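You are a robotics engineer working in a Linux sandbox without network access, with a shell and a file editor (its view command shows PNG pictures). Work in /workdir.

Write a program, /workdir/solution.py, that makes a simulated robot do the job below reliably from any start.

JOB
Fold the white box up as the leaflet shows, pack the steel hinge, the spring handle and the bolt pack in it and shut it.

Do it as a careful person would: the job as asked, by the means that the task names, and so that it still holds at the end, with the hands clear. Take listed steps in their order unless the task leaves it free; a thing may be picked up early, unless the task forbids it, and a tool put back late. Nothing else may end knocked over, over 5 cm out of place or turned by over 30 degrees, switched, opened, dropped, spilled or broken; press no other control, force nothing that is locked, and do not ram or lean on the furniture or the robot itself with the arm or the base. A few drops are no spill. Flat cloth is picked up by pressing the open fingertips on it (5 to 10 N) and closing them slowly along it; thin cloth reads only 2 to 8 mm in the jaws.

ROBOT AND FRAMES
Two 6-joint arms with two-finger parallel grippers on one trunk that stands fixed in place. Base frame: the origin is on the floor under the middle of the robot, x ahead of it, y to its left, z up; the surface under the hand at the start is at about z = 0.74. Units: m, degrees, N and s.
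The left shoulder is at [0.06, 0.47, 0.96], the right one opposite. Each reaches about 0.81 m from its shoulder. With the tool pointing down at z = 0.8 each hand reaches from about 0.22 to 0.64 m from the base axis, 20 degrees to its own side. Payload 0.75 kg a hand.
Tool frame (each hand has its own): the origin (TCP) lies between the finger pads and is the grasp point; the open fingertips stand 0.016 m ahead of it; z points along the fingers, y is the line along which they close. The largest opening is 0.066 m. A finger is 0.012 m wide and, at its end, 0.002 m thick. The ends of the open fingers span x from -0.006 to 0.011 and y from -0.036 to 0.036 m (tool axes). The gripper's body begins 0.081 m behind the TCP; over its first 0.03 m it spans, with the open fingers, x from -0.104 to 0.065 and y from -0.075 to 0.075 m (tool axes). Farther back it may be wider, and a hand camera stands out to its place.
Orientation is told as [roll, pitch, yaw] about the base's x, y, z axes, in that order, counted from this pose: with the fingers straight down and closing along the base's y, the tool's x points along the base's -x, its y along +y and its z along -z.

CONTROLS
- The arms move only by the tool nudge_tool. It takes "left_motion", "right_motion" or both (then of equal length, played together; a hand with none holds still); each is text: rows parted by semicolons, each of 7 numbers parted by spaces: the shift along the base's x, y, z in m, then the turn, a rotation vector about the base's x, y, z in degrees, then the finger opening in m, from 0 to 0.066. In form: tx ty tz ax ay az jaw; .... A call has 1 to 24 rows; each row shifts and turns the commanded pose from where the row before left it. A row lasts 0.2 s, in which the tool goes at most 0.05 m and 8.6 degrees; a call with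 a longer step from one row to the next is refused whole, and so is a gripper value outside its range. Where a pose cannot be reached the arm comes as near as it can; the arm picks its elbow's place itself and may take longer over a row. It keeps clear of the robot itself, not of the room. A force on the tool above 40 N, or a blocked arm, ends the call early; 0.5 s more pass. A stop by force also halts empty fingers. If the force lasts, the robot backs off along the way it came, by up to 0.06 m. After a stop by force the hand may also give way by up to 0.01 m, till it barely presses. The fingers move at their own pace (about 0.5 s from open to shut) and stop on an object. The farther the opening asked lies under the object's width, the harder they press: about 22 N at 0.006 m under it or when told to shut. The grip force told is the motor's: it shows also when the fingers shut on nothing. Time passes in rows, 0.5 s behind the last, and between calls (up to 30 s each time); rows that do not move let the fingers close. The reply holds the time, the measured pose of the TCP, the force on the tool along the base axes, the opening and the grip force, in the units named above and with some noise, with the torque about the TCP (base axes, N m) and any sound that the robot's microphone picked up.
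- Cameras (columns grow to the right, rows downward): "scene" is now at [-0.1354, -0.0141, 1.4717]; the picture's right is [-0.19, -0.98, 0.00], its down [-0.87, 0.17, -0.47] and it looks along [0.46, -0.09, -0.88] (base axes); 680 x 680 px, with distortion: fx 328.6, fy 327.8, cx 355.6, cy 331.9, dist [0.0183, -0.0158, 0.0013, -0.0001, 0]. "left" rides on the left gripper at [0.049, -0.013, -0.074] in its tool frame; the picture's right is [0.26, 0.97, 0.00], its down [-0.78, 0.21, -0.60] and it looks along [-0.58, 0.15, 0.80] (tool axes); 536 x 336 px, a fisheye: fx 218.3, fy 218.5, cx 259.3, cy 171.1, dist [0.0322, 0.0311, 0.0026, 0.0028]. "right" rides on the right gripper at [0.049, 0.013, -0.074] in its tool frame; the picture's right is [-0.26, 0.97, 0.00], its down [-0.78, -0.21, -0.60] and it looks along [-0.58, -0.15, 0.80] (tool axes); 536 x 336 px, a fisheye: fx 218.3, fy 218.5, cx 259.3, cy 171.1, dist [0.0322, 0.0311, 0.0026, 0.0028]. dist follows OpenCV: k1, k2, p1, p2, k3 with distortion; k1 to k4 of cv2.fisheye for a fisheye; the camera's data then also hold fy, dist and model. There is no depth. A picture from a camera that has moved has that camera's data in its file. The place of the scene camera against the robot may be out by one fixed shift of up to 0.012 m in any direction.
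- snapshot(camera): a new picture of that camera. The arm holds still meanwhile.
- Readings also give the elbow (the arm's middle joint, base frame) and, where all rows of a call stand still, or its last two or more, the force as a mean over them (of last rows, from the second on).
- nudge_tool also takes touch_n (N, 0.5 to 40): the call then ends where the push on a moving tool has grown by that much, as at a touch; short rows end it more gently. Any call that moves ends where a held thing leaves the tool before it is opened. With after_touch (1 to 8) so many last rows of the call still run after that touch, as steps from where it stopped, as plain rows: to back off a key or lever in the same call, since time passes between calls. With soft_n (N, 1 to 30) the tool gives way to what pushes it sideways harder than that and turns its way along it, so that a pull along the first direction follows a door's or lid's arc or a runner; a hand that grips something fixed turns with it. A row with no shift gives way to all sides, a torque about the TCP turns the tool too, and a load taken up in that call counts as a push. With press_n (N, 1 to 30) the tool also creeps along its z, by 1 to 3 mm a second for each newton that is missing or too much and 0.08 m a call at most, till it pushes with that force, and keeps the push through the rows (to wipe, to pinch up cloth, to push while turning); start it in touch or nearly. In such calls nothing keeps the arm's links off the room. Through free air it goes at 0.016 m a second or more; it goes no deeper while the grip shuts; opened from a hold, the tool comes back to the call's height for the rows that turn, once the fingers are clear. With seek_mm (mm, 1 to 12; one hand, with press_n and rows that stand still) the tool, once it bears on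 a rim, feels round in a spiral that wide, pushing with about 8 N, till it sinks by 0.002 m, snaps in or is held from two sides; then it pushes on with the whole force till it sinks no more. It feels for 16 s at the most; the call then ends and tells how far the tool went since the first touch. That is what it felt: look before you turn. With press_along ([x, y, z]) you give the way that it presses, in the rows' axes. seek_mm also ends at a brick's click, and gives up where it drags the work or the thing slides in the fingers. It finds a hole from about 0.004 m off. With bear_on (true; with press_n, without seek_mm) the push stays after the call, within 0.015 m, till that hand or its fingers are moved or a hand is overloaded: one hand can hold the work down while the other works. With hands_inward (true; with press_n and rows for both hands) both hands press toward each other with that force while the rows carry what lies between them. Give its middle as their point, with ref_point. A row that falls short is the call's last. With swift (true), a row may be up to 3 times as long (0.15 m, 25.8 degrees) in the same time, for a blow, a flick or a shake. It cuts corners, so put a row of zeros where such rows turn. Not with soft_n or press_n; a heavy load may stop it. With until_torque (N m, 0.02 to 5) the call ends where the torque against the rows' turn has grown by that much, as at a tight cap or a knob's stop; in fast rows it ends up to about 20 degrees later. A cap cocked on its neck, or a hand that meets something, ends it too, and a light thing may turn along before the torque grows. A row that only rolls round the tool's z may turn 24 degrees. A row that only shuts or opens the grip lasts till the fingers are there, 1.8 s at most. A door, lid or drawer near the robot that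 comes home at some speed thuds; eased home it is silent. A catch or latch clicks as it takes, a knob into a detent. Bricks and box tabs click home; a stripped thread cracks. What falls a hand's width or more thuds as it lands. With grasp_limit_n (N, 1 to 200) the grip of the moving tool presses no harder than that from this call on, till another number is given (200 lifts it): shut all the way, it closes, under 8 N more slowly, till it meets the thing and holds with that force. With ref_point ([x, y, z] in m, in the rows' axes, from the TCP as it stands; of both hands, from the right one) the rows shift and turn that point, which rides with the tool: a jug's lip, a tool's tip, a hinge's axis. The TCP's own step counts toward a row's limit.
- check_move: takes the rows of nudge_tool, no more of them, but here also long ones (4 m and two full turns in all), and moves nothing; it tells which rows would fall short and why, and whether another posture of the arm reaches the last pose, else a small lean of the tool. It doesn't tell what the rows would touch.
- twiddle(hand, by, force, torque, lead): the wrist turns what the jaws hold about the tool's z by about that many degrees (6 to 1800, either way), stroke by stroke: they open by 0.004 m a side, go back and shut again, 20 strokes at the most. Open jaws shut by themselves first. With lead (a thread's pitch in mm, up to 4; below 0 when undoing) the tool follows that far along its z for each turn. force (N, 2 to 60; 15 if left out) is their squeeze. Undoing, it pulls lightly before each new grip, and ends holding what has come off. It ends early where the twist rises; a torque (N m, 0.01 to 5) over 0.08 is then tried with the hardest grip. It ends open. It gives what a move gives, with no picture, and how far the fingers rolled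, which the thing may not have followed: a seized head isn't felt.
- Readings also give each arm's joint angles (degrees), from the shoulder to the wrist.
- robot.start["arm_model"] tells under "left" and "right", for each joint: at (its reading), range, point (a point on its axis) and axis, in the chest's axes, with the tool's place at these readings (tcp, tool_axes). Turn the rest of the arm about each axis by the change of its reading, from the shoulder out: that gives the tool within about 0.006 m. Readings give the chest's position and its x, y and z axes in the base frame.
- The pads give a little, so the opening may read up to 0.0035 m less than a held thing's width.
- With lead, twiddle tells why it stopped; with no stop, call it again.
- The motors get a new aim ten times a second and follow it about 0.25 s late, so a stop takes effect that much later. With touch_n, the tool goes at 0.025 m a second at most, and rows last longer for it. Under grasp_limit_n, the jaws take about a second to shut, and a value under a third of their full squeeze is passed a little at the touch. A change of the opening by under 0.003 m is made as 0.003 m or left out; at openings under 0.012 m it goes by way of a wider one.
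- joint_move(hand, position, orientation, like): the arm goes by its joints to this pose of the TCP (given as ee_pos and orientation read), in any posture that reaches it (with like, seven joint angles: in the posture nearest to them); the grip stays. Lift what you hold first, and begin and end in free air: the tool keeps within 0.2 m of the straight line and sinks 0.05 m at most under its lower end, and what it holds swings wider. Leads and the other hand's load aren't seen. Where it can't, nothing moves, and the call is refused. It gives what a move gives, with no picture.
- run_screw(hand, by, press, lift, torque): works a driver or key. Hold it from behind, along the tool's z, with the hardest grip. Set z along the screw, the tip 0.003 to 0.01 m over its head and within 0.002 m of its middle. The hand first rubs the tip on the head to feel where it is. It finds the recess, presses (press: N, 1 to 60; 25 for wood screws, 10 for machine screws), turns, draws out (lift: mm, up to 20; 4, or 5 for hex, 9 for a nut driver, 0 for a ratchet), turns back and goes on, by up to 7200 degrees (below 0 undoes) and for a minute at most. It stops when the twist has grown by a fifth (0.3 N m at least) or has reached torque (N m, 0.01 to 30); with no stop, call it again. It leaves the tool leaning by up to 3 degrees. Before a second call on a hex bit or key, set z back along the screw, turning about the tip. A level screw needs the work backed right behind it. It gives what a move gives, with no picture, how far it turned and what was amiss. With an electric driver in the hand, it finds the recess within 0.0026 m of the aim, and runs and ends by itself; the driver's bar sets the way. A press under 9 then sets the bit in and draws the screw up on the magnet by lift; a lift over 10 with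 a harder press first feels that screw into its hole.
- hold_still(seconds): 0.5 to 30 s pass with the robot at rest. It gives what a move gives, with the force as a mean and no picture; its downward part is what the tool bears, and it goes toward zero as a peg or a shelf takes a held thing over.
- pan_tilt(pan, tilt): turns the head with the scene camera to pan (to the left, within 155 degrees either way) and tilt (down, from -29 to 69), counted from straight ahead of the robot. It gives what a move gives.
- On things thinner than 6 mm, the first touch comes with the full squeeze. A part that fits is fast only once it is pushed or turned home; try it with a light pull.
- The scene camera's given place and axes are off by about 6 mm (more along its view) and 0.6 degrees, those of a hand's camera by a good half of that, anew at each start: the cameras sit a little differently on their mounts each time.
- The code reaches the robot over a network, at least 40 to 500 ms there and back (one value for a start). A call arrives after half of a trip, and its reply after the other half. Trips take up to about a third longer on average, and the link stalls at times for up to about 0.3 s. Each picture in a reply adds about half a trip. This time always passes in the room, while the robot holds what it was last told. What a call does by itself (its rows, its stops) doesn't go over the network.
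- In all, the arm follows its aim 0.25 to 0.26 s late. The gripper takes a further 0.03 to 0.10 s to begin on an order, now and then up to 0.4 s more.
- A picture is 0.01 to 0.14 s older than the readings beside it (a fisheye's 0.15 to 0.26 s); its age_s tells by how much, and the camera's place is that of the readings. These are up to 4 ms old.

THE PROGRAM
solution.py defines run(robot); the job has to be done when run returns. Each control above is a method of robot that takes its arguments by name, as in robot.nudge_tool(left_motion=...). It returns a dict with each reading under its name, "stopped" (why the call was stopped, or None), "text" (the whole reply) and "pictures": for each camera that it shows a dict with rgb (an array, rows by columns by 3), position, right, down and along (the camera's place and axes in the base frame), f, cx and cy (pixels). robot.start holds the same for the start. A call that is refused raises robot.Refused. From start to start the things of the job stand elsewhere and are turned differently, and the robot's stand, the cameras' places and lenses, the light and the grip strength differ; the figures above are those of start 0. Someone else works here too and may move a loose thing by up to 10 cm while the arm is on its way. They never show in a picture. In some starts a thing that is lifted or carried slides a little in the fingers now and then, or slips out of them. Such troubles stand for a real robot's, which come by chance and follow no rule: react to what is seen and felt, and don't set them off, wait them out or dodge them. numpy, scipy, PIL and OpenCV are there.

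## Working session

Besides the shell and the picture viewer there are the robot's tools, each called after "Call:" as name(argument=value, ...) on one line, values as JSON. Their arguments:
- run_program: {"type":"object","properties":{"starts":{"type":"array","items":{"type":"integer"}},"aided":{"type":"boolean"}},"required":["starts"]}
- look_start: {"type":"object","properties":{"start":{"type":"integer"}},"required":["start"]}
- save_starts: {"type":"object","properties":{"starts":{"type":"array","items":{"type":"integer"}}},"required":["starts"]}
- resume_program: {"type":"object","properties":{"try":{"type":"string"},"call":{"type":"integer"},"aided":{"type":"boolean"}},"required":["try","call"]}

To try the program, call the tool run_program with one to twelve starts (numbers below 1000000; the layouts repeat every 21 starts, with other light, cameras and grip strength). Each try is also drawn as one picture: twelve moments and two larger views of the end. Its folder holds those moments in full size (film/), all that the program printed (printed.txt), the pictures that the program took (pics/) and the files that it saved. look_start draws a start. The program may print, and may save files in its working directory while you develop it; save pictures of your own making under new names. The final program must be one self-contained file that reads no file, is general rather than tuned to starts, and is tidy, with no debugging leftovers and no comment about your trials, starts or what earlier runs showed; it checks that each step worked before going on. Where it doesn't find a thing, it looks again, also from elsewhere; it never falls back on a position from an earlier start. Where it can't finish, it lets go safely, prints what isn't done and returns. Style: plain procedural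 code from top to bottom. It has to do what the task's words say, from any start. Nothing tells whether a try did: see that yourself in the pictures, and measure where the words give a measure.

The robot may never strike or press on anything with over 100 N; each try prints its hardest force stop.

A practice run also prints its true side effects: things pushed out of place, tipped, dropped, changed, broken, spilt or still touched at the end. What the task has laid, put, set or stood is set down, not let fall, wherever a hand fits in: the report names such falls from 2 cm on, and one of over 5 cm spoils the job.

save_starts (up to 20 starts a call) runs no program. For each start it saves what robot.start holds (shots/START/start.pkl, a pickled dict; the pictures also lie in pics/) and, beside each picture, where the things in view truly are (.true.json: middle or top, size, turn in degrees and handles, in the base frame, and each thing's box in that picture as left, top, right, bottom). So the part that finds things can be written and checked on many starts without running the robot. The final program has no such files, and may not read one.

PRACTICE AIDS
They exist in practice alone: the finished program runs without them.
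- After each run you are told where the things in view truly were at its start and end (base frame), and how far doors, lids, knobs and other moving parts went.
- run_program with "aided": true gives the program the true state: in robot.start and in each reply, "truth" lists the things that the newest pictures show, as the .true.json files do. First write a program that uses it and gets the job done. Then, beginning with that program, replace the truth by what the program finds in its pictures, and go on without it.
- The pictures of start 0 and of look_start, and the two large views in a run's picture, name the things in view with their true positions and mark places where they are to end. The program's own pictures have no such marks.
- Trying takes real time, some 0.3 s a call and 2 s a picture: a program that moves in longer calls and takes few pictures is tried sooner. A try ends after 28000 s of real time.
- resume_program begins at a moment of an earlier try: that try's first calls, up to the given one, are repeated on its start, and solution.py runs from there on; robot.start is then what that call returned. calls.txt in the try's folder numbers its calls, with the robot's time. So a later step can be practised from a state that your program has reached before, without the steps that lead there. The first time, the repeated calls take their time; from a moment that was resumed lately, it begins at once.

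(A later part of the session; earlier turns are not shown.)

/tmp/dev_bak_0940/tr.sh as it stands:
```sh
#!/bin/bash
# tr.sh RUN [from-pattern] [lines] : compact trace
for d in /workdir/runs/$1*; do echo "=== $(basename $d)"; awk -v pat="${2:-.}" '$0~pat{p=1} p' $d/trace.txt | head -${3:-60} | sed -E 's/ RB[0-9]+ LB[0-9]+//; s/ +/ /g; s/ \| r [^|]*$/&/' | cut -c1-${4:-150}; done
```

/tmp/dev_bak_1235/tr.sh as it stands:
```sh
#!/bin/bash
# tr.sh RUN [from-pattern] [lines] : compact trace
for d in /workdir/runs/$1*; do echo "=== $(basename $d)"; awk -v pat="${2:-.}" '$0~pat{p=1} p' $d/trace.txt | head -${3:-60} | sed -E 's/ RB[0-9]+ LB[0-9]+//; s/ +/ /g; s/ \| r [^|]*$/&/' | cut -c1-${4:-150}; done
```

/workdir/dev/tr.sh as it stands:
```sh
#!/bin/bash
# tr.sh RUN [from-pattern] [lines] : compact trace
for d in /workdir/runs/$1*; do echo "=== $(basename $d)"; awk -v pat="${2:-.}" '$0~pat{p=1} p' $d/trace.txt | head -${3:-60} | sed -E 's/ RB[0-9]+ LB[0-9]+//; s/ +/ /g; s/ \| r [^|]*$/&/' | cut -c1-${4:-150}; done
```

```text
truly, at the start (base frame, m): white box middle [0.26, -0.173, 0.741], turned 137.0 degrees; steel hinge middle [0.456, 0.068, 0.749], turned -119.0 degrees; white box inside top [0.259, -0.174, 0.743], turned 137.0 degrees; spring handle middle [0.527, 0.034, 0.752], turned -145.0 degrees; bolt pack middle [0.521, -0.081, 0.75], turned -112.0 degrees; white box left side middle [0.343, -0.25, 0.741], turned to -0.0 degrees (shut 90.0, open 0.0); white box left back ear middle [0.27, -0.329, 0.741], turned to 0.0 degrees (shut 90.0, open 0.0); leaflet middle [0.511, -0.518, 0.873], turned -139.0 degrees; white box right front ear middle [0.25, -0.017, 0.741], turned to -0.0 degrees (shut 90.0, open 0.0); white box left front ear middle [0.416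, -0.171, 0.741], turned to -0.0 degrees (shut 90.0, open 0.0); white box inner wall middle [0.374, -0.05, 0.741], turned to -0.0 degrees (shut 90.0, open 0.0); white box back wall middle [0.187, -0.253, 0.741], turned to -0.0 degrees (shut 90.0, open 0.0); white box wall top middle [0.354, -0.072, 0.741], turned to -0.0 degrees (shut 90.0, open 0.0); white box left lid wing middle [0.19, -0.4, 0.741], turned to 0.0 degrees (shut 90.0, open 0.0); white box front wall middle [0.334, -0.094, 0.741], turned to -0.0 degrees (shut 90.0, open 0.0); white box right side middle [0.177, -0.096, 0.741], turned to -0.0 degrees (shut 90.0, open 0.0)
truly, at the end (base frame, m): white box middle [0.408, 0.02, 0.741], turned 169.0 degrees; steel hinge middle [0.376, 0.04, 0.752], turned -100.0 degrees; spring handle middle [0.4, -0.019, 0.755], turned -10.0 degrees; leaflet middle [0.511, -0.518, 0.873], turned -139.0 degrees; white box wall top middle [0.423, 0.097, 0.795], turned to 82.9 degrees (shut 90.0, open 0.0); white box front wall middle [0.423, 0.1, 0.768], turned to 89.5 degrees (shut 90.0, open 0.0); white box inner wall middle [0.422, 0.093, 0.769], turned to 96.3 degrees (shut 90.0, open 0.0); white box right lid wing middle [0.327, 0.033, 0.773], turned to 87.9 degrees (shut 90.0, open 0.0); white box right side middle [0.323, 0.035, 0.768], turned to 89.3 degrees (shut 90.0, open 0.0); white box lid middle [0.407, 0.015, 0.794], turned to 90.4 degrees (shut 90.0, open 0.0); white box back wall middle [0.393, -0.061, 0.768], turned to 90.1 degrees (shut 90.0, open 0.0); white box left side middle [0.494, 0.004, 0.768], turned to 89.3 degrees (shut 90.0, open 0.0)
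truly, parts that move: white box left side turns from 90 (shut) to 0 (open) degrees: -0 at the start, -0 to 138.6 on the way, 89.3 at the end; white box left back ear turns from 90 (shut) to 0 (open) degrees: 0 at the start, -8.2 to 149.9 on the way, 90.1 at the end; white box right front ear turns from 90 (shut) to 0 (open) degrees: -0 at the start, -10.8 to 136.2 on the way, 89.6 at the end; white box left front ear turns from 90 (shut) to 0 (open) degrees: -0 at the start, -8.3 to 148.7 on the way, 89.6 at the end; white box inner wall turns from 90 (shut) to 0 (open) degrees: -0 at the start, -0 to 105.3 on the way, 96.3 at the end; white box back wall turns from 90 (shut) to 0 (open) degrees: -0 at the start, -1.6 to 90.5 on the way, 90.1 at the end; white box wall top turns from 90 (shut) to 0 (open) degrees: -0 at the start, -0 to 98.6 on the way, 82.9 at the end; white box left lid wing turns from 90 (shut) to 0 (open) degrees: 0 at the start, 0 to 112 on the way, 86.8 at the end
end 467 s303 n274 a79 RS89 LS89 RF90 LF90 RB90 LB90 FW90 WT83 IW96 BW90 LID90 LW87 RW88 FL95 click, click

start 297: the program ran to its end; ended at 1160 s after 550 calls; force stops 0; side effects: none; picture: runs/078_start297/film.png
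truly, at the start (base frame, m): white box middle [0.341, -0.291, 0.741], turned 134.0 degrees; steel hinge middle [0.477, 0.04, 0.749], turned -159.0 degrees; white box inside top [0.34, -0.292, 0.743], turned 134.0 degrees; spring handle middle [0.52, -0.04, 0.752], turned -131.0 degrees; bolt pack middle [0.642, -0.121, 0.75], turned -121.0 degrees; leaflet middle [0.585, -0.447, 0.873], turned -141.0 degrees; white box left side middle [0.42, -0.373, 0.741], turned to -0.0 degrees (shut 90.0, open 0.0); white box left back ear middle [0.342, -0.447, 0.741], turned to 0.0 degrees (shut 90.0, open 0.0); white box left front ear middle [0.497, -0.298, 0.741], turned to -0.0 degrees (shut 90.0, open 0.0); white box back wall middle [0.263, -0.366, 0.741], turned to -0.0 degrees (shut 90.0, open 0.0); white box front wall middle [0.419, -0.216, 0.741], turned to -0.0 degrees (shut 90.0, open 0.0); white box wall top middle [0.441, -0.195, 0.741], turned to -0.0 degrees (shut 90.0, open 0.0); white box left lid wing middle [0.257, -0.514, 0.741], turned to 0.0 degrees (shut 90.0, open 0.0); white box right side middle [0.263, -0.209, 0.741], turned to -0.0 degrees (shut 90.0, open 0.0); white box inner wall middle [0.462, -0.175, 0.741], turned to -0.0 degrees (shut 90.0, open 0.0); white box lid middle [0.189, -0.437, 0.741], turned to 0.0 degrees (shut 90.0, open 0.0)
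truly, at the end (base frame, m): white box middle [0.402, 0.035, 0.741], turned 167.0 degrees; steel hinge middle [0.441, 0.055, 0.752], turned 77.0 degrees; white box right front ear middle [0.363, 0.125, 0.768], turned to 89.6 degrees (shut 90.0, open 0.0); white box wall top middle [0.419, 0.112, 0.795], turned to 83.1 degrees (shut 90.0, open 0.0); white box front wall middle [0.42, 0.115, 0.768], turned to 89.5 degrees (shut 90.0, open 0.0); white box inner wall middle [0.418, 0.108, 0.769], turned to 96.1 degrees (shut 90.0, open 0.0); white box right lid wing middle [0.321, 0.052, 0.774], turned to 87.9 degrees (shut 90.0, open 0.0); white box right side middle [0.317, 0.054, 0.768], turned to 89.2 degrees (shut 90.0, open 0.0); leaflet middle [0.585, -0.447, 0.873], turned -141.0 degrees; white box lid middle [0.401, 0.03, 0.794], turned to 90.3 degrees (shut 90.0, open 0.0); white box left side middle [0.486, 0.016, 0.768], turned to 89.9 degrees (shut 90.0, open 0.0); white box back wall middle [0.384, -0.044, 0.768], turned to 89.8 degrees (shut 90.0, open 0.0)
truly, parts that move: white box left side turns from 90 (shut) to 0 (open) degrees: -0 at the start, -0 to 137.5 on the way, 89.9 at the end; white box left back ear turns from 90 (shut) to 0 (open) degrees: 0 at the start, -5.9 to 149.5 on the way, 90 at the end; white box left front ear turns from 90 (shut) to 0 (open) degrees: -0 at the start, -6 to 143.5 on the way, 89.6 at the end; white box back wall turns from 90 (shut) to 0 (open) degrees: -0 at the start, -2.2 to 90.5 on the way, 89.8 at the end; white box front wall turns from 90 (shut) to 0 (open) degrees: -0 at the start, -0 to 90.6 on the way, 89.5 at the end; white box wall top turns from 90 (shut) to 0 (open) degrees: -0 at the start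, -0 to 100.4 on the way, 83.1 at the end; white box left lid wing turns from 90 (shut) to 0 (open) degrees: 0 at the start, 0 to 111.9 on the way, 88.4 at the end; white box right side turns from 90 (shut) to 0 (open) degrees: -0 at the start, -0.3 to 140.8 on the way, 89.2 at the end
It did not yet work to tow.
   !! 516 ['stopped in row 1 (left hand): the held thing left the tool; the commanded pose is now the measured one']
It did not yet work to tuck_flap.
end 550 s309 n260 a77 RS89 LS90 RF90 LF90 RB90 LB90 FW90 WT83 IW96 BW90 LID90 LW88 RW88 FL94 click, click

start 319: the program ran to its end; ended at 1006 s after 467 calls; force stops 0; side effects: none; picture: runs/078_start319/film.png
truly, at the start (base frame, m): white box middle [0.332, -0.27, 0.741], turned 110.0 degrees; steel hinge middle [0.505, 0.082, 0.749], turned -147.0 degrees; white box inside top [0.33, -0.271, 0.743], turned 110.0 degrees; spring handle middle [0.381, 0.016, 0.752], turned -164.0 degrees; bolt pack middle [0.503, -0.056, 0.75], turned -135.0 degrees; white box left front ear middle [0.471, -0.34, 0.741], turned to -0.0 degrees (shut 90.0, open 0.0); white box left side middle [0.37, -0.377, 0.741], turned to -0.0 degrees (shut 90.0, open 0.0); leaflet middle [0.481, -0.535, 0.873], turned -131.0 degrees; white box right front ear middle [0.395, -0.128, 0.741], turned to -0.0 degrees (shut 90.0, open 0.0); white box front wall middle [0.434, -0.234, 0.741], turned to -0.0 degrees (shut 90.0, open 0.0); white box wall top middle [0.462, -0.224, 0.741], turned to -0.0 degrees (shut 90.0, open 0.0); white box inner wall middle [0.49, -0.214, 0.741], turned to -0.0 degrees (shut 90.0, open 0.0); white box right side middle [0.294, -0.164, 0.741], turned to -0.0 degrees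 (shut 90.0, open 0.0); white box left back ear middle [0.269, -0.413, 0.741], turned to 0.0 degrees (shut 90.0, open 0.0); white box back wall middle [0.23, -0.307, 0.741], turned to -0.0 degrees (shut 90.0, open 0.0); white box right back ear middle [0.193, -0.2, 0.741], turned to 0.0 degrees (shut 90.0, open 0.0)
truly, at the end (base frame, m): steel hinge middle [0.441, 0.035, 0.752], turned 77.0 degrees; bolt pack middle [0.378, 0.042, 0.753], turned -103.0 degrees; leaflet middle [0.481, -0.535, 0.873], turned -131.0 degrees; white box right front ear middle [0.365, 0.107, 0.768], turned to 89.6 degrees (shut 90.0, open 0.0); white box wall top middle [0.421, 0.094, 0.795], turned to 83.4 degrees (shut 90.0, open 0.0); white box front wall middle [0.422, 0.098, 0.768], turned to 89.5 degrees (shut 90.0, open 0.0); white box inner wall middle [0.42, 0.091, 0.769], turned to 95.7 degrees (shut 90.0, open 0.0); white box right lid wing middle [0.322, 0.036, 0.774], turned to 88.1 degrees (shut 90.0, open 0.0); white box right side middle [0.319, 0.038, 0.768], turned to 89.9 degrees (shut 90.0, open 0.0); white box lid middle [0.402, 0.014, 0.795], turned to 89.3 degrees (shut 90.0, open 0.0); white box back wall middle [0.384, -0.061, 0.768], turned to 90.4 degrees (shut 90.0, open 0.0); white box left side middle [0.487, -0.002, 0.768], turned to 89.7 degrees (shut 90.0, open 0.0)
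truly, parts that move: white box left front ear turns from 90 (shut) to 0 (open) degrees: -0 at the start, -6.7 to 146.6 on the way, 89.6 at the end; white box left side turns from 90 (shut) to 0 (open) degrees: -0 at the start, -0 to 137.9 on the way, 89.7 at the end; white box right front ear turns from 90 (shut) to 0 (open) degrees: -0 at the start, -9.4 to 139.7 on the way, 89.6 at the end; white box front wall turns from 90 (shut) to 0 (open) degrees: -0 at the start, -0 to 90.6 on the way, 89.5 at the end; white box wall top turns from 90 (shut) to 0 (open) degrees: -0 at the start, -0 to 99.3 on the way, 83.4 at the end; white box inner wall turns from 90 (shut) to 0 (open) degrees: -0 at the start, -0 to 100.9 on the way, 95.7 at the end; white box right side turns from 90 (shut) to 0 (open) degrees: -0 at the start, -1.6 to 139.2 on the way, 89.9 at the end; white box left back ear turns from 90 (shut) to 0 (open) degrees: 0 at the start, -6.7 to 151.3 on the way, 90 at the end
   !! 173 ["right hand out of reach, approached as far as the arm can: row 1 (row 1: the arm can't take that pose from this posture; short by 0.0 m and 3.0 degrees)"]
Trouble while trying to raise_far_side: a pose was out of reach
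end 467 s298 n272 a77 RS90 LS90 RF90 LF90 RB90 LB90 FW90 WT83 IW96 BW90 LID89 LW88 RW88 FL95 click, click

start 344: the program ran to its end; ended at 986 s after 442 calls; force stops 0; side effects: none; picture: runs/078_start344/film.png
truly, at the start (base frame, m): white box middle [0.338, -0.276, 0.741], turned 103.0 degrees; steel hinge middle [0.517, 0.076, 0.749], turned -129.0 degrees; white box inside top [0.336, -0.276, 0.743], turned 103.0 degrees; spring handle middle [0.555, -0.022, 0.752], turned -148.0 degrees; bolt pack middle [0.608, -0.114, 0.75], turned -102.0 degrees; white box left front ear middle [0.467, -0.363, 0.741], turned to -0.0 degrees (shut 90.0, open 0.0); leaflet middle [0.614, -0.398, 0.873], turned -128.0 degrees; white box left side middle [0.362, -0.386, 0.741], turned to -0.0 degrees (shut 90.0, open 0.0); white box front wall middle [0.443, -0.252, 0.741], turned to -0.0 degrees (shut 90.0, open 0.0); white box wall top middle [0.473, -0.246, 0.741], turned to -0.0 degrees (shut 90.0, open 0.0); white box inner wall middle [0.501, -0.239, 0.741], turned to -0.0 degrees (shut 90.0, open 0.0); white box left back ear middle [0.257, -0.41, 0.741], turned to 0.0 degrees (shut 90.0, open 0.0); white box back wall middle [0.232, -0.3, 0.741], turned to -0.0 degrees (shut 90.0, open 0.0); white box right front ear middle [0.418, -0.142, 0.741], turned to -0.0 degrees (shut 90.0, open 0.0); white box right side middle [0.313, -0.165, 0.741], turned to -0.0 degrees (shut 90.0, open 0.0); white box right back ear middle [0.208, -0.189, 0.741], turned to 0.0 degrees (shut 90.0, open 0.0)
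truly, at the end (base frame, m): white box middle [0.405, 0.024, 0.741], turned 165.0 degrees; steel hinge middle [0.447, 0.041, 0.752], turned 74.0 degrees; spring handle middle [0.408, -0.014, 0.755], turned 165.0 degrees; bolt pack middle [0.381, 0.052, 0.753], turned -96.0 degrees; white box wall top middle [0.426, 0.099, 0.795], turned to 82.3 degrees (shut 90.0, open 0.0); white box front wall middle [0.427, 0.103, 0.768], turned to 89.5 degrees (shut 90.0, open 0.0); white box inner wall middle [0.425, 0.096, 0.769], turned to 96.9 degrees (shut 90.0, open 0.0); white box right lid wing middle [0.325, 0.044, 0.774], turned to 87.9 degrees (shut 90.0, open 0.0); white box right side middle [0.322, 0.047, 0.768], turned to 89.2 degrees (shut 90.0, open 0.0); leaflet middle [0.614, -0.398, 0.873], turned -128.0 degrees; white box lid middle [0.404, 0.018, 0.794], turned to 90.5 degrees (shut 90.0, open 0.0); white box back wall middle [0.384, -0.055, 0.768], turned to 89.6 degrees (shut 90.0, open 0.0); white box left side middle [0.489, 0.001, 0.768], turned to 89.2 degrees (shut 90.0, open 0.0)
truly, parts that move: white box left front ear turns from 90 (shut) to 0 (open) degrees: -0 at the start, -4.7 to 146.2 on the way, 89.6 at the end; white box left side turns from 90 (shut) to 0 (open) degrees: -0 at the start, -0 to 136.9 on the way, 89.2 at the end; white box front wall turns from 90 (shut) to 0 (open) degrees: -0 at the start, -0 to 90.6 on the way, 89.5 at the end; white box wall top turns from 90 (shut) to 0 (open) degrees: -0 at the start, -0 to 101.7 on the way, 82.3 at the end; white box inner wall turns from 90 (shut) to 0 (open) degrees: -0 at the start, -0 to 110.9 on the way, 96.9 at the end; white box left back ear turns from 90 (shut) to 0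 (open) degrees: 0 at the start, -4.6 to 150.1 on the way, 90 at the end; white box back wall turns from 90 (shut) to 0 (open) degrees: -0 at the start, -0.8 to 90.5 on the way, 89.6 at the end; white box right front ear turns from 90 (shut) to 0 (open) degrees: -0 at the start, -14.6 to 139 on the way, 89.6 at the end
end 442 s303 n269 a75 RS89 LS89 RF90 LF90 RB90 LB90 FW90 WT82 IW97 BW90 LID90 LW87 RW88 FL94 click, click

start 367: the program ran to its end; ended at 966 s after 467 calls; force stops 1, the hardest at 40 N; side effects: none; picture: runs/078_start367/film.png
truly, at the start (base frame, m): white box middle [0.354, -0.209, 0.741], turned 145.0 degrees; steel hinge middle [0.363, 0.011, 0.749], turned -115.0 degrees; white box inside top [0.353, -0.211, 0.743], turned 145.0 degrees; spring handle middle [0.484, 0.043, 0.752], turned -123.0 degrees; bolt pack middle [0.587, -0.056, 0.75], turned -158.0 degrees; white box left side middle [0.446, -0.275, 0.741], turned to -0.0 degrees (shut 90.0, open 0.0); white box left back ear middle [0.384, -0.362, 0.741], turned to 0.0 degrees (shut 90.0, open 0.0); white box right front ear middle [0.324, -0.056, 0.741], turned to -0.0 degrees (shut 90.0, open 0.0); white box back wall middle [0.291, -0.297, 0.741], turned to -0.0 degrees (shut 90.0, open 0.0); white box left front ear middle [0.508, -0.187, 0.741], turned to -0.0 degrees (shut 90.0, open 0.0); leaflet middle [0.641, -0.421, 0.873], turned -134.0 degrees; white box inner wall middle [0.451, -0.073, 0.741], turned to -0.0 degrees (shut 90.0, open 0.0); white box front wall middle [0.417, -0.121, 0.741], turned to -0.0 degrees (shut 90.0, open 0.0); white box left lid wing middle [0.313, -0.443, 0.741], turned to 0.0 degrees (shut 90.0, open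 0.0); white box wall top middle [0.434, -0.097, 0.741], turned to -0.0 degrees (shut 90.0, open 0.0); white box lid middle [0.231, -0.381, 0.741], turned to 0.0 degrees (shut 90.0, open 0.0)
truly, at the end (base frame, m): white box middle [0.404, 0.022, 0.741], turned 165.0 degrees; steel hinge middle [0.441, 0.031, 0.752], turned -104.0 degrees; spring handle middle [0.391, -0.012, 0.755], turned -15.0 degrees; bolt pack middle [0.381, 0.047, 0.753], turned -105.0 degrees; white box wall top middle [0.424, 0.098, 0.795], turned to 81.6 degrees (shut 90.0, open 0.0); white box front wall middle [0.425, 0.101, 0.768], turned to 89.5 degrees (shut 90.0, open 0.0); white box inner wall middle [0.423, 0.094, 0.769], turned to 97.6 degrees (shut 90.0, open 0.0); white box right lid wing middle [0.324, 0.041, 0.774], turned to 87.9 degrees (shut 90.0, open 0.0); white box right side middle [0.32, 0.044, 0.768], turned to 89.2 degrees (shut 90.0, open 0.0); white box lid middle [0.403, 0.017, 0.794], turned to 90.5 degrees (shut 90.0, open 0.0); leaflet middle [0.641, -0.421, 0.873], turned -134.0 degrees; white box back wall middle [0.383, -0.057, 0.768], turned to 89.7 degrees (shut 90.0, open 0.0); white box left side middle [0.488, 0.0, 0.768], turned to 89.2 degrees (shut 90.0, open 0.0)
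truly, parts that move: white box left side turns from 90 (shut) to 0 (open) degrees: -0 at the start, -0 to 137.7 on the way, 89.2 at the end; white box left back ear turns from 90 (shut) to 0 (open) degrees: 0 at the start, -6.3 to 151 on the way, 89.5 at the end; white box right front ear turns from 90 (shut) to 0 (open) degrees: -0 at the start, -9.2 to 136.6 on the way, 89.6 at the end; white box back wall turns from 90 (shut) to 0 (open) degrees: -0 at the start, -0.5 to 90.5 on the way, 89.7 at the end; white box left front ear turns from 90 (shut) to 0 (open) degrees: -0 at the start, -6.3 to 145.4 on the way, 89.6 at the end; white box inner wall turns from 90 (shut) to 0 (open) degrees: -0 at the start, -0 to 109.9 on the way, 97.6 at the end; white box front wall turns from 90 (shut) to 0 (open) degrees: -0 at the start, -0 to 90.6 on the way, 89.5 at the end; white box left lid wing turns from 90 (shut) to 0 (open) degrees: 0 at the start, -0.1 to 111.1 on the way, 87 at the end
   !! 52 ['stopped in row 1 (left hand): the force on the tool passed its limit at 40 N ']
Trouble while trying to clear_the_way: stopped in row 1 (left hand): the force on the tool passed its limit at 40 N 
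end 467 s301 n270 a75 RS89 LS89 RF90 LF90 RB90 LB90 FW90 WT82 IW98 BW90 LID90 LW87 RW88 FL94 click, click

start 389: the program ran to its end; ended at 996 s after 494 calls; force stops 0; side effects: none; picture: runs/078_start389/film.png
truly, at the start (base frame, m): white box middle [0.403, -0.241, 0.741], turned 127.0 degrees; steel hinge middle [0.481, 0.034, 0.749], turned -133.0 degrees; white box inside top [0.402, -0.242, 0.743], turned 127.0 degrees; spring handle middle [0.573, 0.019, 0.752], turned -152.0 degrees; bolt pack middle [0.631, -0.068, 0.75], turned -112.0 degrees; white box left side middle [0.471, -0.332, 0.741], turned to -0.0 degrees (shut 90.0, open 0.0); white box back wall middle [0.317, -0.306, 0.741], turned to -0.0 degrees (shut 90.0, open 0.0); white box front wall middle [0.49, -0.176, 0.741], turned to -0.0 degrees (shut 90.0, open 0.0); white box right front ear middle [0.422, -0.086, 0.741], turned to -0.0 degrees (shut 90.0, open 0.0); white box left back ear middle [0.385, -0.396, 0.741], turned to 0.0 degrees (shut 90.0, open 0.0); white box right side middle [0.335, -0.151, 0.741], turned to -0.0 degrees (shut 90.0, open 0.0); white box left front ear middle [0.557, -0.267, 0.741], turned to -0.0 degrees (shut 90.0, open 0.0); white box wall top middle [0.514, -0.158, 0.741], turned to -0.0 degrees (shut 90.0, open 0.0); leaflet middle [0.609, -0.446, 0.873], turned -142.0 degrees; white box right back ear middle [0.249, -0.215, 0.741], turned to 0.0 degrees (shut 90.0, open 0.0); white box inner wall middle [0.537, -0.141, 0.741], turned to -0.0 degrees (shut 90.0, open 0.0)
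truly, at the end (base frame, m): white box middle [0.406, 0.024, 0.741], turned 167.0 degrees; steel hinge middle [0.443, 0.042, 0.752], turned -102.0 degrees; spring handle middle [0.403, -0.013, 0.755], turned -12.0 degrees; white box right front ear middle [0.367, 0.114, 0.768], turned to 89.6 degrees (shut 90.0, open 0.0); white box wall top middle [0.423, 0.101, 0.795], turned to 84.6 degrees (shut 90.0, open 0.0); white box front wall middle [0.424, 0.104, 0.768], turned to 89.5 degrees (shut 90.0, open 0.0); white box inner wall middle [0.422, 0.097, 0.769], turned to 94.6 degrees (shut 90.0, open 0.0); white box right lid wing middle [0.325, 0.041, 0.774], turned to 88.0 degrees (shut 90.0, open 0.0); white box right side middle [0.321, 0.044, 0.768], turned to 89.4 degrees (shut 90.0, open 0.0); leaflet middle [0.609, -0.446, 0.873], turned -142.0 degrees; white box lid middle [0.405, 0.02, 0.795], turned to 89.7 degrees (shut 90.0, open 0.0); white box left side middle [0.49, 0.005, 0.768], turned to 90.0 degrees (shut 90.0, open 0.0); white box back wall middle [0.388, -0.055, 0.768], turned to 90.3 degrees (shut 90.0, open 0.0)
truly, parts that move: white box left side turns from 90 (shut) to 0 (open) degrees: -0 at the start, -0 to 137.5 on the way, 90 at the end; white box back wall turns from 90 (shut) to 0 (open) degrees: -0 at the start, -2.2 to 90.5 on the way, 90.3 at the end; white box front wall turns from 90 (shut) to 0 (open) degrees: -0 at the start, -0 to 90.6 on the way, 89.5 at the end; white box right front ear turns from 90 (shut) to 0 (open) degrees: -0 at the start, -11.4 to 138.8 on the way, 89.6 at the end; white box left back ear turns from 90 (shut) to 0 (open) degrees: 0 at the start, -5.8 to 149.7 on the way, 88.6 at the end; white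 box right side turns from 90 (shut) to 0 (open) degrees: -0 at the start, -0.3 to 140.2 on the way, 89.4 at the end; white box left front ear turns from 90 (shut) to 0 (open) degrees: -0 at the start, -5.8 to 146.9 on the way, 89.6 at the end; white box wall top turns from 90 (shut) to 0 (open) degrees: -0 at the start, -0 to 101.3 on the way, 84.6 at the end
   !! 404 ['stopped in row 1 (left hand): the held thing left the tool; the commanded pose is now the measured one']
end 494 s304 n270 a77 RS89 LS90 RF90 LF90 RB90 LB89 FW90 WT85 IW95 BW90 LID90 LW88 RW88 FL95 click, click

start 411: the program ran to its end; ended at 1170 s after 567 calls; force stops 0; side effects: none; picture: runs/078_start411/film.png
truly, at the start (base frame, m): white box middle [0.296, -0.248, 0.741], turned 126.0 degrees; steel hinge middle [0.484, 0.035, 0.749], turned -138.0 degrees; white box inside top [0.295, -0.249, 0.743], turned 126.0 degrees; spring handle middle [0.564, 0.015, 0.752], turned -126.0 degrees; bolt pack middle [0.594, -0.097, 0.75], turned -150.0 degrees; white box left front ear middle [0.449, -0.276, 0.741], turned to -0.0 degrees (shut 90.0, open 0.0); white box right front ear middle [0.316, -0.093, 0.741], turned to -0.0 degrees (shut 90.0, open 0.0); white box left side middle [0.363, -0.339, 0.741], turned to -0.0 degrees (shut 90.0, open 0.0); leaflet middle [0.553, -0.49, 0.873], turned -137.0 degrees; white box front wall middle [0.384, -0.184, 0.741], turned to -0.0 degrees (shut 90.0, open 0.0); white box wall top middle [0.408, -0.167, 0.741], turned to -0.0 degrees (shut 90.0, open 0.0); white box inner wall middle [0.432, -0.149, 0.741], turned to -0.0 degrees (shut 90.0, open 0.0); white box right side middle [0.229, -0.156, 0.741], turned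 to -0.0 degrees (shut 90.0, open 0.0); white box left back ear middle [0.275, -0.403, 0.741], turned to 0.0 degrees (shut 90.0, open 0.0); white box back wall middle [0.208, -0.312, 0.741], turned to -0.0 degrees (shut 90.0, open 0.0); white box left lid wing middle [0.183, -0.457, 0.741], turned to 0.0 degrees (shut 90.0, open 0.0)
truly, at the end (base frame, m): white box middle [0.406, 0.006, 0.741], turned 171.0 degrees; white box inside top [0.405, 0.005, 0.743], turned 171.0 degrees; bolt pack middle [0.381, 0.03, 0.753], turned -97.0 degrees; white box right front ear middle [0.361, 0.093, 0.768], turned to 89.6 degrees (shut 90.0, open 0.0); leaflet middle [0.553, -0.49, 0.873], turned -137.0 degrees; white box wall top middle [0.418, 0.084, 0.795], turned to 83.5 degrees (shut 90.0, open 0.0); white box front wall middle [0.419, 0.087, 0.768], turned to 89.5 degrees (shut 90.0, open 0.0); white box inner wall middle [0.418, 0.08, 0.769], turned to 95.6 degrees (shut 90.0, open 0.0); white box right lid wing middle [0.324, 0.018, 0.774], turned to 87.9 degrees (shut 90.0, open 0.0); white box right side middle [0.32, 0.02, 0.768], turned to 89.2 degrees (shut 90.0, open 0.0); white box left front ear middle [0.475, 0.074, 0.768], turned to 89.6 degrees (shut 90.0, open 0.0); white box lid middle [0.405, 0.002, 0.794], turned to 89.6 degrees (shut 90.0, open 0.0); white box back wall middle [0.393, -0.074, 0.768], turned to 90.5 degrees (shut 90.0, open 0.0); white box right back ear middle [0.336, -0.062, 0.768], turned to 90.2 degrees (shut 90.0, open 0.0); white box left back ear middle [0.45, -0.08, 0.768], turned to 90.0 degrees (shut 90.0, open 0.0); white box left side middle [0.491, -0.008, 0.768], turned to 89.2 degrees (shut 90.0, open 0.0)
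truly, parts that move: white box left front ear turns from 90 (shut) to 0 (open) degrees: -0 at the start, -9.1 to 148 on the way, 89.6 at the end; white box right front ear turns from 90 (shut) to 0 (open) degrees: -0 at the start, -4 to 139.3 on the way, 89.6 at the end; white box left side turns from 90 (shut) to 0 (open) degrees: -0 at the start, -0 to 139.1 on the way, 89.2 at the end; white box front wall turns from 90 (shut) to 0 (open) degrees: -0 at the start, -0.1 to 90.6 on the way, 89.5 at the end; white box wall top turns from 90 (shut) to 0 (open) degrees: -0 at the start, -0 to 101.9 on the way, 83.5 at the end; white box inner wall turns from 90 (shut) to 0 (open) degrees: -0 at the start, -0 to 104.7 on the way, 95.6 at the end; white box right side turns from 90 (shut) to 0 (open) degrees: -0 at the start, -0.5 to 136.6 on the way, 89.2 at the end; white box left back ear turns from 90 (shut) to 0 (open) degrees: 0 at the start, -9.1 to 150.2 on the way, 90 at the end
   !! 303 ['stopped in row 5 (left hand): the held thing left the tool; the commanded pose is now the measured one']
It did not yet work to roll_front.
Trouble while trying to roll_front: the hand is held up
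   !! 375 ['stopped in row 2 (left hand): the held thing left the tool; the commanded pose is now the measured one']
   !! 378 ['stopped in row 3 (left hand): the held thing left the tool; the commanded pose is now the measured one']
It did not yet work to press_lid.
end 567 s291 n283 a81 RS89 LS89 RF90 LF90 RB90 LB90 FW90 WT84 IW96 BW90 LID90 LW87 RW88 FL97 click, click

start 438: the program ran to its end; ended at 624 s after 339 calls; force stops 3, the hardest at 46 N; side effects: none; picture: runs/078_start438/film.png
truly, at the start (base frame, m): white box middle [0.362, -0.149, 0.741], turned 135.0 degrees; steel hinge middle [0.443, 0.084, 0.749], turned -148.0 degrees; white box inside top [0.361, -0.15, 0.743], turned 135.0 degrees; spring handle middle [0.587, 0.113, 0.752], turned -171.0 degrees; bolt pack middle [0.646, -0.122, 0.75], turned -166.0 degrees; white box right front ear middle [0.357, 0.007, 0.741], turned to -0.0 degrees (shut 90.0, open 0.0); white box right side middle [0.282, -0.07, 0.741], turned to -0.0 degrees (shut 90.0, open 0.0); white box inner wall middle [0.48, -0.03, 0.741], turned to -0.0 degrees (shut 90.0, open 0.0); white box wall top middle [0.459, -0.051, 0.741], turned to -0.0 degrees (shut 90.0, open 0.0); white box front wall middle [0.438, -0.072, 0.741], turned to -0.0 degrees (shut 90.0, open 0.0); white box back wall middle [0.286, -0.226, 0.741], turned to -0.0 degrees (shut 90.0, open 0.0); white box right back ear middle [0.206, -0.147, 0.741], turned to 0.0 degrees (shut 90.0, open 0.0); white box left side middle [0.443, -0.229, 0.741], turned to -0.0 degrees (shut 90.0, open 0.0); white box left back ear middle [0.367, -0.305, 0.741], turned to 0.0 degrees (shut 90.0, open 0.0); white box lid middle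 [0.214, -0.3, 0.741], turned to 0.0 degrees (shut 90.0, open 0.0); white box right lid wing middle [0.139, -0.23, 0.741], turned to 0.0 degrees (shut 90.0, open 0.0)
truly, at the end (base frame, m): white box middle [0.389, 0.023, 0.741], turned 165.0 degrees; steel hinge middle [0.641, 0.268, 0.749], turned 161.0 degrees; white box inside top [0.389, 0.021, 0.743], turned 165.0 degrees; spring handle middle [0.586, 0.205, 0.752], turned 153.0 degrees; bolt pack middle [0.646, -0.122, 0.75], turned -166.0 degrees; white box lid flap middle [0.31, -0.276, 0.742], turned to 0.0 degrees (shut 90.0, open 0.0); white box inner wall middle [0.415, 0.12, 0.813], turned to 5.0 degrees (shut 90.0, open 0.0); white box right front ear middle [0.35, 0.119, 0.773], turned to 81.4 degrees (shut 90.0, open 0.0); white box wall top middle [0.419, 0.132, 0.787], turned to 58.6 degrees (shut 90.0, open 0.0); white box front wall middle [0.415, 0.118, 0.763], turned to 52.0 degrees (shut 90.0, open 0.0); white box lid middle [0.335, -0.181, 0.741], turned to -0.0 degrees (shut 90.0, open 0.0); white box right side middle [0.301, 0.046, 0.768], turned to 80.1 degrees (shut 90.0, open 0.0); white box left lid wing middle [0.433, -0.211, 0.742], turned to 0.2 degrees (shut 90.0, open 0.0); white box right lid wing middle [0.235, -0.158, 0.742], turned to 0.3 degrees (shut 90.0, open 0.0); leaflet middle [0.604, -0.464, 0.873], turned -134.0 degrees; white box left front ear middle [0.477, 0.082, 0.777], turned to 87.5 degrees (shut 90.0, open 0.0)
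truly, parts that move: white box right front ear turns from 90 (shut) to 0 (open) degrees: -0 at the start, -2.2 to 137.9 on the way, 81.4 at the end; white box right side turns from 90 (shut) to 0 (open) degrees: -0 at the start, -2.7 to 135.5 on the way, 80.1 at the end; white box inner wall turns from 90 (shut) to 0 (open) degrees: -0 at the start, -0 to 17.6 on the way, 5 at the end; white box wall top turns from 90 (shut) to 0 (open) degrees: -0 at the start, -0 to 100.5 on the way, 58.6 at the end; white box front wall turns from 90 (shut) to 0 (open) degrees: -0 at the start, -0 to 92.4 on the way, 52 at the end; white box back wall turns from 90 (shut) to 0 (open) degrees: -0 at the start, -0.4 to 0.2 on the way, -0 at the end; white box right back ear turns from 90 (shut) to 0 (open) degrees: 0 at the start, -2.1 to 151.5 on the way, 85.2 at the end; white box left side turns from 90 (shut) to 0 (open) degrees: -0 at the start, -0 to 109.7 on the way, 67.7 at the end
Trouble while trying to roll_front: the hand is held up
   !! 278 ['stopped in row 1 (left hand): the force on the tool passed its limit at 45 N ']
While drawing back: stopped in row 1 (left hand): the force on the tool passed its limit at 45 N 
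Trouble while trying to roll_front: the hand is held up
   !! 304 ['stopped in row 2 (left hand): the force on the tool passed its limit at 45 N ']
While drawing back: stopped in row 2 (left hand): the force on the tool passed its limit at 45 N 
Trouble while trying to roll_front: the hand is held up
   !! 330 ['stopped in row 1 (left hand): the force on the tool passed its limit at 46 N ']
While drawing back: stopped in row 1 (left hand): the force on the tool passed its limit at 46 N 
FAILED roll_front
end 339 s291 n259 a75 RS80 LS68 RF81 LF88 RB85 LB89 FW52 WT59 IW5

start 454: the program ran to its end; ended at 1028 s after 532 calls; force stops 0; side effects: none; picture: runs/078_start454/film.png
truly, at the start (base frame, m): white box middle [0.306, -0.181, 0.741], turned 146.0 degrees; steel hinge middle [0.471, 0.1, 0.749], turned -127.0 degrees; white box inside top [0.306, -0.183, 0.743], turned 146.0 degrees; spring handle middle [0.54, -0.042, 0.752], turned -137.0 degrees; bolt pack middle [0.58, -0.179, 0.75], turned -117.0 degrees; white box inner wall middle [0.4, -0.042, 0.741], turned to -0.0 degrees (shut 90.0, open 0.0); white box right front ear middle [0.272, -0.029, 0.741], turned to -0.0 degrees (shut 90.0, open 0.0); white box wall top middle [0.383, -0.067, 0.741], turned to -0.0 degrees (shut 90.0, open 0.0); white box front wall middle [0.367, -0.091, 0.741], turned to -0.0 degrees (shut 90.0, open 0.0); leaflet middle [0.605, -0.413, 0.873], turned -136.0 degrees; white box left back ear middle [0.34, -0.334, 0.741], turned to 0.0 degrees (shut 90.0, open 0.0); white box left side middle [0.4, -0.244, 0.741], turned to -0.0 degrees (shut 90.0, open 0.0); white box right side middle [0.212, -0.118, 0.741], turned to -0.0 degrees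 (shut 90.0, open 0.0); white box left front ear middle [0.46, -0.155, 0.741], turned to -0.0 degrees (shut 90.0, open 0.0); white box left lid wing middle [0.272, -0.417, 0.741], turned to 0.0 degrees (shut 90.0, open 0.0); white box back wall middle [0.246, -0.271, 0.741], turned to -0.0 degrees (shut 90.0, open 0.0)
truly, at the end (base frame, m): white box middle [0.406, 0.021, 0.741], turned 167.0 degrees; steel hinge middle [0.446, 0.039, 0.752], turned 77.0 degrees; bolt pack middle [0.381, 0.047, 0.753], turned -100.0 degrees; white box right front ear middle [0.368, 0.111, 0.768], turned to 89.6 degrees (shut 90.0, open 0.0); white box wall top middle [0.424, 0.098, 0.795], turned to 82.4 degrees (shut 90.0, open 0.0); white box front wall middle [0.425, 0.101, 0.768], turned to 89.5 degrees (shut 90.0, open 0.0); white box inner wall middle [0.423, 0.094, 0.769], turned to 96.8 degrees (shut 90.0, open 0.0); white box right lid wing middle [0.325, 0.039, 0.775], turned to 87.9 degrees (shut 90.0, open 0.0); white box right side middle [0.321, 0.041, 0.768], turned to 89.2 degrees (shut 90.0, open 0.0); leaflet middle [0.605, -0.413, 0.873], turned -136.0 degrees; white box lid middle [0.405, 0.017, 0.795], turned to 89.4 degrees (shut 90.0, open 0.0); white box back wall middle [0.387, -0.058, 0.768], turned to 90.1 degrees (shut 90.0, open 0.0); white box left side middle [0.491, 0.001, 0.768], turned to 89.2 degrees (shut 90.0, open 0.0)
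truly, parts that move: white box inner wall turns from 90 (shut) to 0 (open) degrees: -0 at the start, -0 to 109 on the way, 96.8 at the end; white box right front ear turns from 90 (shut) to 0 (open) degrees: -0 at the start, -7.9 to 138.5 on the way, 89.6 at the end; white box wall top turns from 90 (shut) to 0 (open) degrees: -0 at the start, -0 to 104.8 on the way, 82.4 at the end; white box front wall turns from 90 (shut) to 0 (open) degrees: -0 at the start, -0 to 91.4 on the way, 89.5 at the end; white box left back ear turns from 90 (shut) to 0 (open) degrees: 0 at the start, -6.6 to 150.9 on the way, 90.6 at the end; white box left side turns from 90 (shut) to 0 (open) degrees: -0 at the start, -0 to 137.9 on the way, 89.2 at the end; white box right side turns from 90 (shut) to 0 (open) degrees: -0 at the start, -4 to 138.5 on the way, 89.2 at the end; white box left front ear turns from 90 (shut) to 0 (open) degrees: -0 at the start, -6.7 to 145.2 on the way, 89.6 at the end
   !! 280 ['stopped in row 2 (left hand): the held thing left the tool; the commanded pose is now the measured one']
   !! 282 ['stopped in row 1 (left hand): the held thing left the tool; the commanded pose is now the measured one']
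It did not yet work to roll_front.
Trouble while trying to roll_front: the hand is held up
end 532 s302 n272 a77 RS89 LS89 RF90 LF90 RB90 LB91 FW90 WT82 IW97 BW90 LID89 LW88 RW88 FL95 click, click
```

```bash
cd /workdir/dev; cat > trc.sh <<'E'
#!/bin/bash
# trc.sh RUN from lines [width]
./tr.sh "$1" "$2" "$3" 400 | sed -E 's/RS(89|90) //; s/LS(89|90) //; s/RF90 //; s/LF90 //; s/LB(89|90) //;s/RB(89|90) //; s/FW90 WT[0-9]+ IW[0-9]+ //; s/LW[56][0-9] RW[56][0-9] //' | cut -c1-${4:-170}
E
chmod +x trc.sh; grep -n '^##' ../runs/078_start76/trace.txt | sed -n '/== pack/,$p' | cut -c1-150 | head -30; ./trc.sh 078_start76 '^42[0-9] ' 36
```

```text
313:## == pack 388
314:## 389 look s -0,-1,-0 BW~20 LID~12 | s283 n266 a76 RS89 LS89 RF90 LF90 RB90 LB89 FW90 WT83 IW96 BW40 LID11 LW60 RW59 FL71
332:## 416 carry spring handle right (0, (0, 0)) to 251,279 was off 3,1
333:## 417 look s 0,-0,1 BW~20 LID~12 | s286 n264 a75 RS89 LS89 RF90 LF90 RB89 LB89 FW90 WT83 IW96 BW21 LID11 LW60 RW59 FL71
347:## 434 carry steel hinge left (180, (8, 8)) to 319,280 was off 5,4
356:##    !! 447 ['heard: thud, thud, thud']
362:## 452 carry bolt pack right (0, (8, 8)) to 288,227 was off 4,-1
367:## 462 look l 109,229,-97 BW~0 LID~0 | s156 n486 a144 RS89 LS90 RF90 LF90 RB89 LB89 FW90 WT84 IW96 BW16 LID8 LW59 RW83 FL71
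368:##    !! 463 ['stopped in row 16 (right hand): the force on the tool passed its limit at 40 N (the readings are from after the stop); the commande
369:## Trouble while trying to pack: stopped in row 16 (right hand): the force on the tool passed its limit at 40 N (the readings are from after the s
381:## Trouble while trying to pack: the box was not found
390:## Trouble while trying to pack: the box was not found
393:## FAILED pack
394:## end 506 s156 n486 a144 RS89 LS90 RF90 LF90 RB89 LB89 FW90 WT84 IW96 BW16 LID8 LW59 RW83 FL71 click, click thud, thud, thud
=== 078_start76
421 s286 n264 a75 BW21 LID11 FL71 | l 243,-154,17 e -1,-1,1 F 1,9,2 j42 L-2
422 s286 n264 a75 BW21 LID11 FL71 | l 242,-157,5 e -2,-4,-10 F 0,6,6 j42 L-2
423 s286 n264 a75 BW21 LID11 FL71 | l 240,-158,5 e -3,-5,-10 F -1,-2,8 j17 L-2
424 s286 n264 a75 BW21 LID11 FL71 | l 242,-153,15 e -2,-0,-20 F -2,-13,-6 j17 L-2
426 s286 n264 a75 BW21 LID11 FL71 | l 243,-151,62 e -0,1,-8 F -0,-1,-7 j17 L-1
427 s286 n264 a75 BW21 LID11 FL71 | l 244,-151,73 e 0,2,-8 F 0,-1,-6 j17 L-1
428 s286 n264 a75 BW21 LID11 FL71 | l 15,-32,75 e -1,3,-6 F 2,4,-4 j17 L-8
429 s286 n264 a75 BW21 LID11 FL71 | l 14,-35,16 e -2,0,-2 F -2,-1,0 j17 L-8
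430 s286 n264 a75 BW21 LID11 FL71 | l 14,-35,8 e -2,-0,-10 F 1,0,5 j17 L-8
431 s286 n264 a75 BW21 LID11 FL71 | l 14,-35,8 e -1,0,-10 F 2,4,1 j27 L-8
432 s286 n264 a75 BW21 LID11 FL71 | l 21,-35,127 e 0,-0,-11 F -0,-1,-4 j27 L-8
434 s286 n264 a75 BW21 LID11 FL71 | l 261,153,227 e -2,-2,7 F -1,-5,2 j66 L-3
## 434 carry steel hinge left (180, (8, 8)) to 319,280 was off 5,4
436 s286 n264 a75 BW21 LID11 FL71 | r -152,-231,115 e -2,2,-6 F -8,8,-1 j66 L7
439 s286 n264 a75 BW21 LID11 FL71 | r -140,-233,9 e -3,1,-6 F -7,7,2 j66 L8
440 s286 n264 a75 BW21 LID11 FL71 | r -138,-234,-3 e -1,0,-18 F -6,5,8 j66 L8
441 s286 n264 a75 BW21 LID11 FL71 | r -135,-232,-3 e 2,2,-18 F -7,8,6 j39 L8
442 s286 n264 a75 BW21 LID11 FL71 | r -137,-232,12 e 0,2,-24 F 6,-5,-4 j39 L8
444 s286 n264 a75 BW21 LID11 FL71 | r -139,-230,61 e -2,4,-9 F -0,1,-5 j39 L7
445 s286 n264 a75 BW21 LID11 FL71 | r -139,-230,65 e -2,4,-9 F 0,-0,-5 j39 L7
446 s230 n134 a113 TILT37 BW16 LID8 LW59 RW83 FL71 | r 24,24,70 e -2,-3,-4 F -11,4,-0 j39 L8
## !! 447 ['heard: thud, thud, thud']
447 s156 n486 a144 BW16 LID8 LW59 RW83 FL71 | r 24,27,18 e -2,0,-1 F -5,2,8 j39 L7
448 s156 n486 a144 BW16 LID8 LW59 RW83 FL71 | r 24,27,18 e -2,0,-1 F 9,-3,4 j39 L8
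449 s156 n486 a144 BW16 LID8 LW59 RW83 FL71 | r 24,27,18 e -2,-0,-1 F 8,-2,-0 j50 L8
450 s156 n486 a144 BW16 LID8 LW59 RW83 FL71 | r 19,27,137 e -2,-0,-1 F -0,1,-3 j50 L7
452 s156 n486 a144 BW16 LID8 LW59 RW83 FL71 | r -414,-22,245 e -1,-1,5 F 2,-2,1 j66 L8
## 452 carry bolt pack right (0, (8, 8)) to 288,227 was off 4,-1
455 s156 n486 a144 BW16 LID8 LW59 RW83 FL71 | l 262,156,223 e -1,-0,3 F -0,1,2 j66 L-3
457 s156 n486 a144 BW16 LID8 LW59 RW83 FL71 | r -414,-21,239 e -0,0,-1 F -0,-2,3 j66 L8
459 s156 n486 a144 BW16 LID8 LW59 RW83 FL71 | l 77,93,263 e -1,-0,3 F 4,5,-2 j66 L-16
462 s156 n486 a144 BW16 LID8 LW59 RW83 FL71 | l 262,154,227 e -1,-2,7 F -2,-5,1 j66 L-4
## 462 look l 109,229,-97 BW~0 LID~0 | s156 n486 a144 BW16 LID8 LW59 RW83 FL71
## !! 463 ['stopped in row 16 (right hand): the force on the tool passed its limit at 40 N (the readings are from after the stop); the commanded pose is now the measured 
## Trouble while trying to pack: stopped in row 16 (right hand): the force on the tool passed its limit at 40 N (the readings are from after the stop); the commanded pose
465 s156 n486 a144 BW16 LID8 LW59 RW83 FL71 | l 190,711,223 e 0,-2,3 F -1,0,3 j66 L2
```

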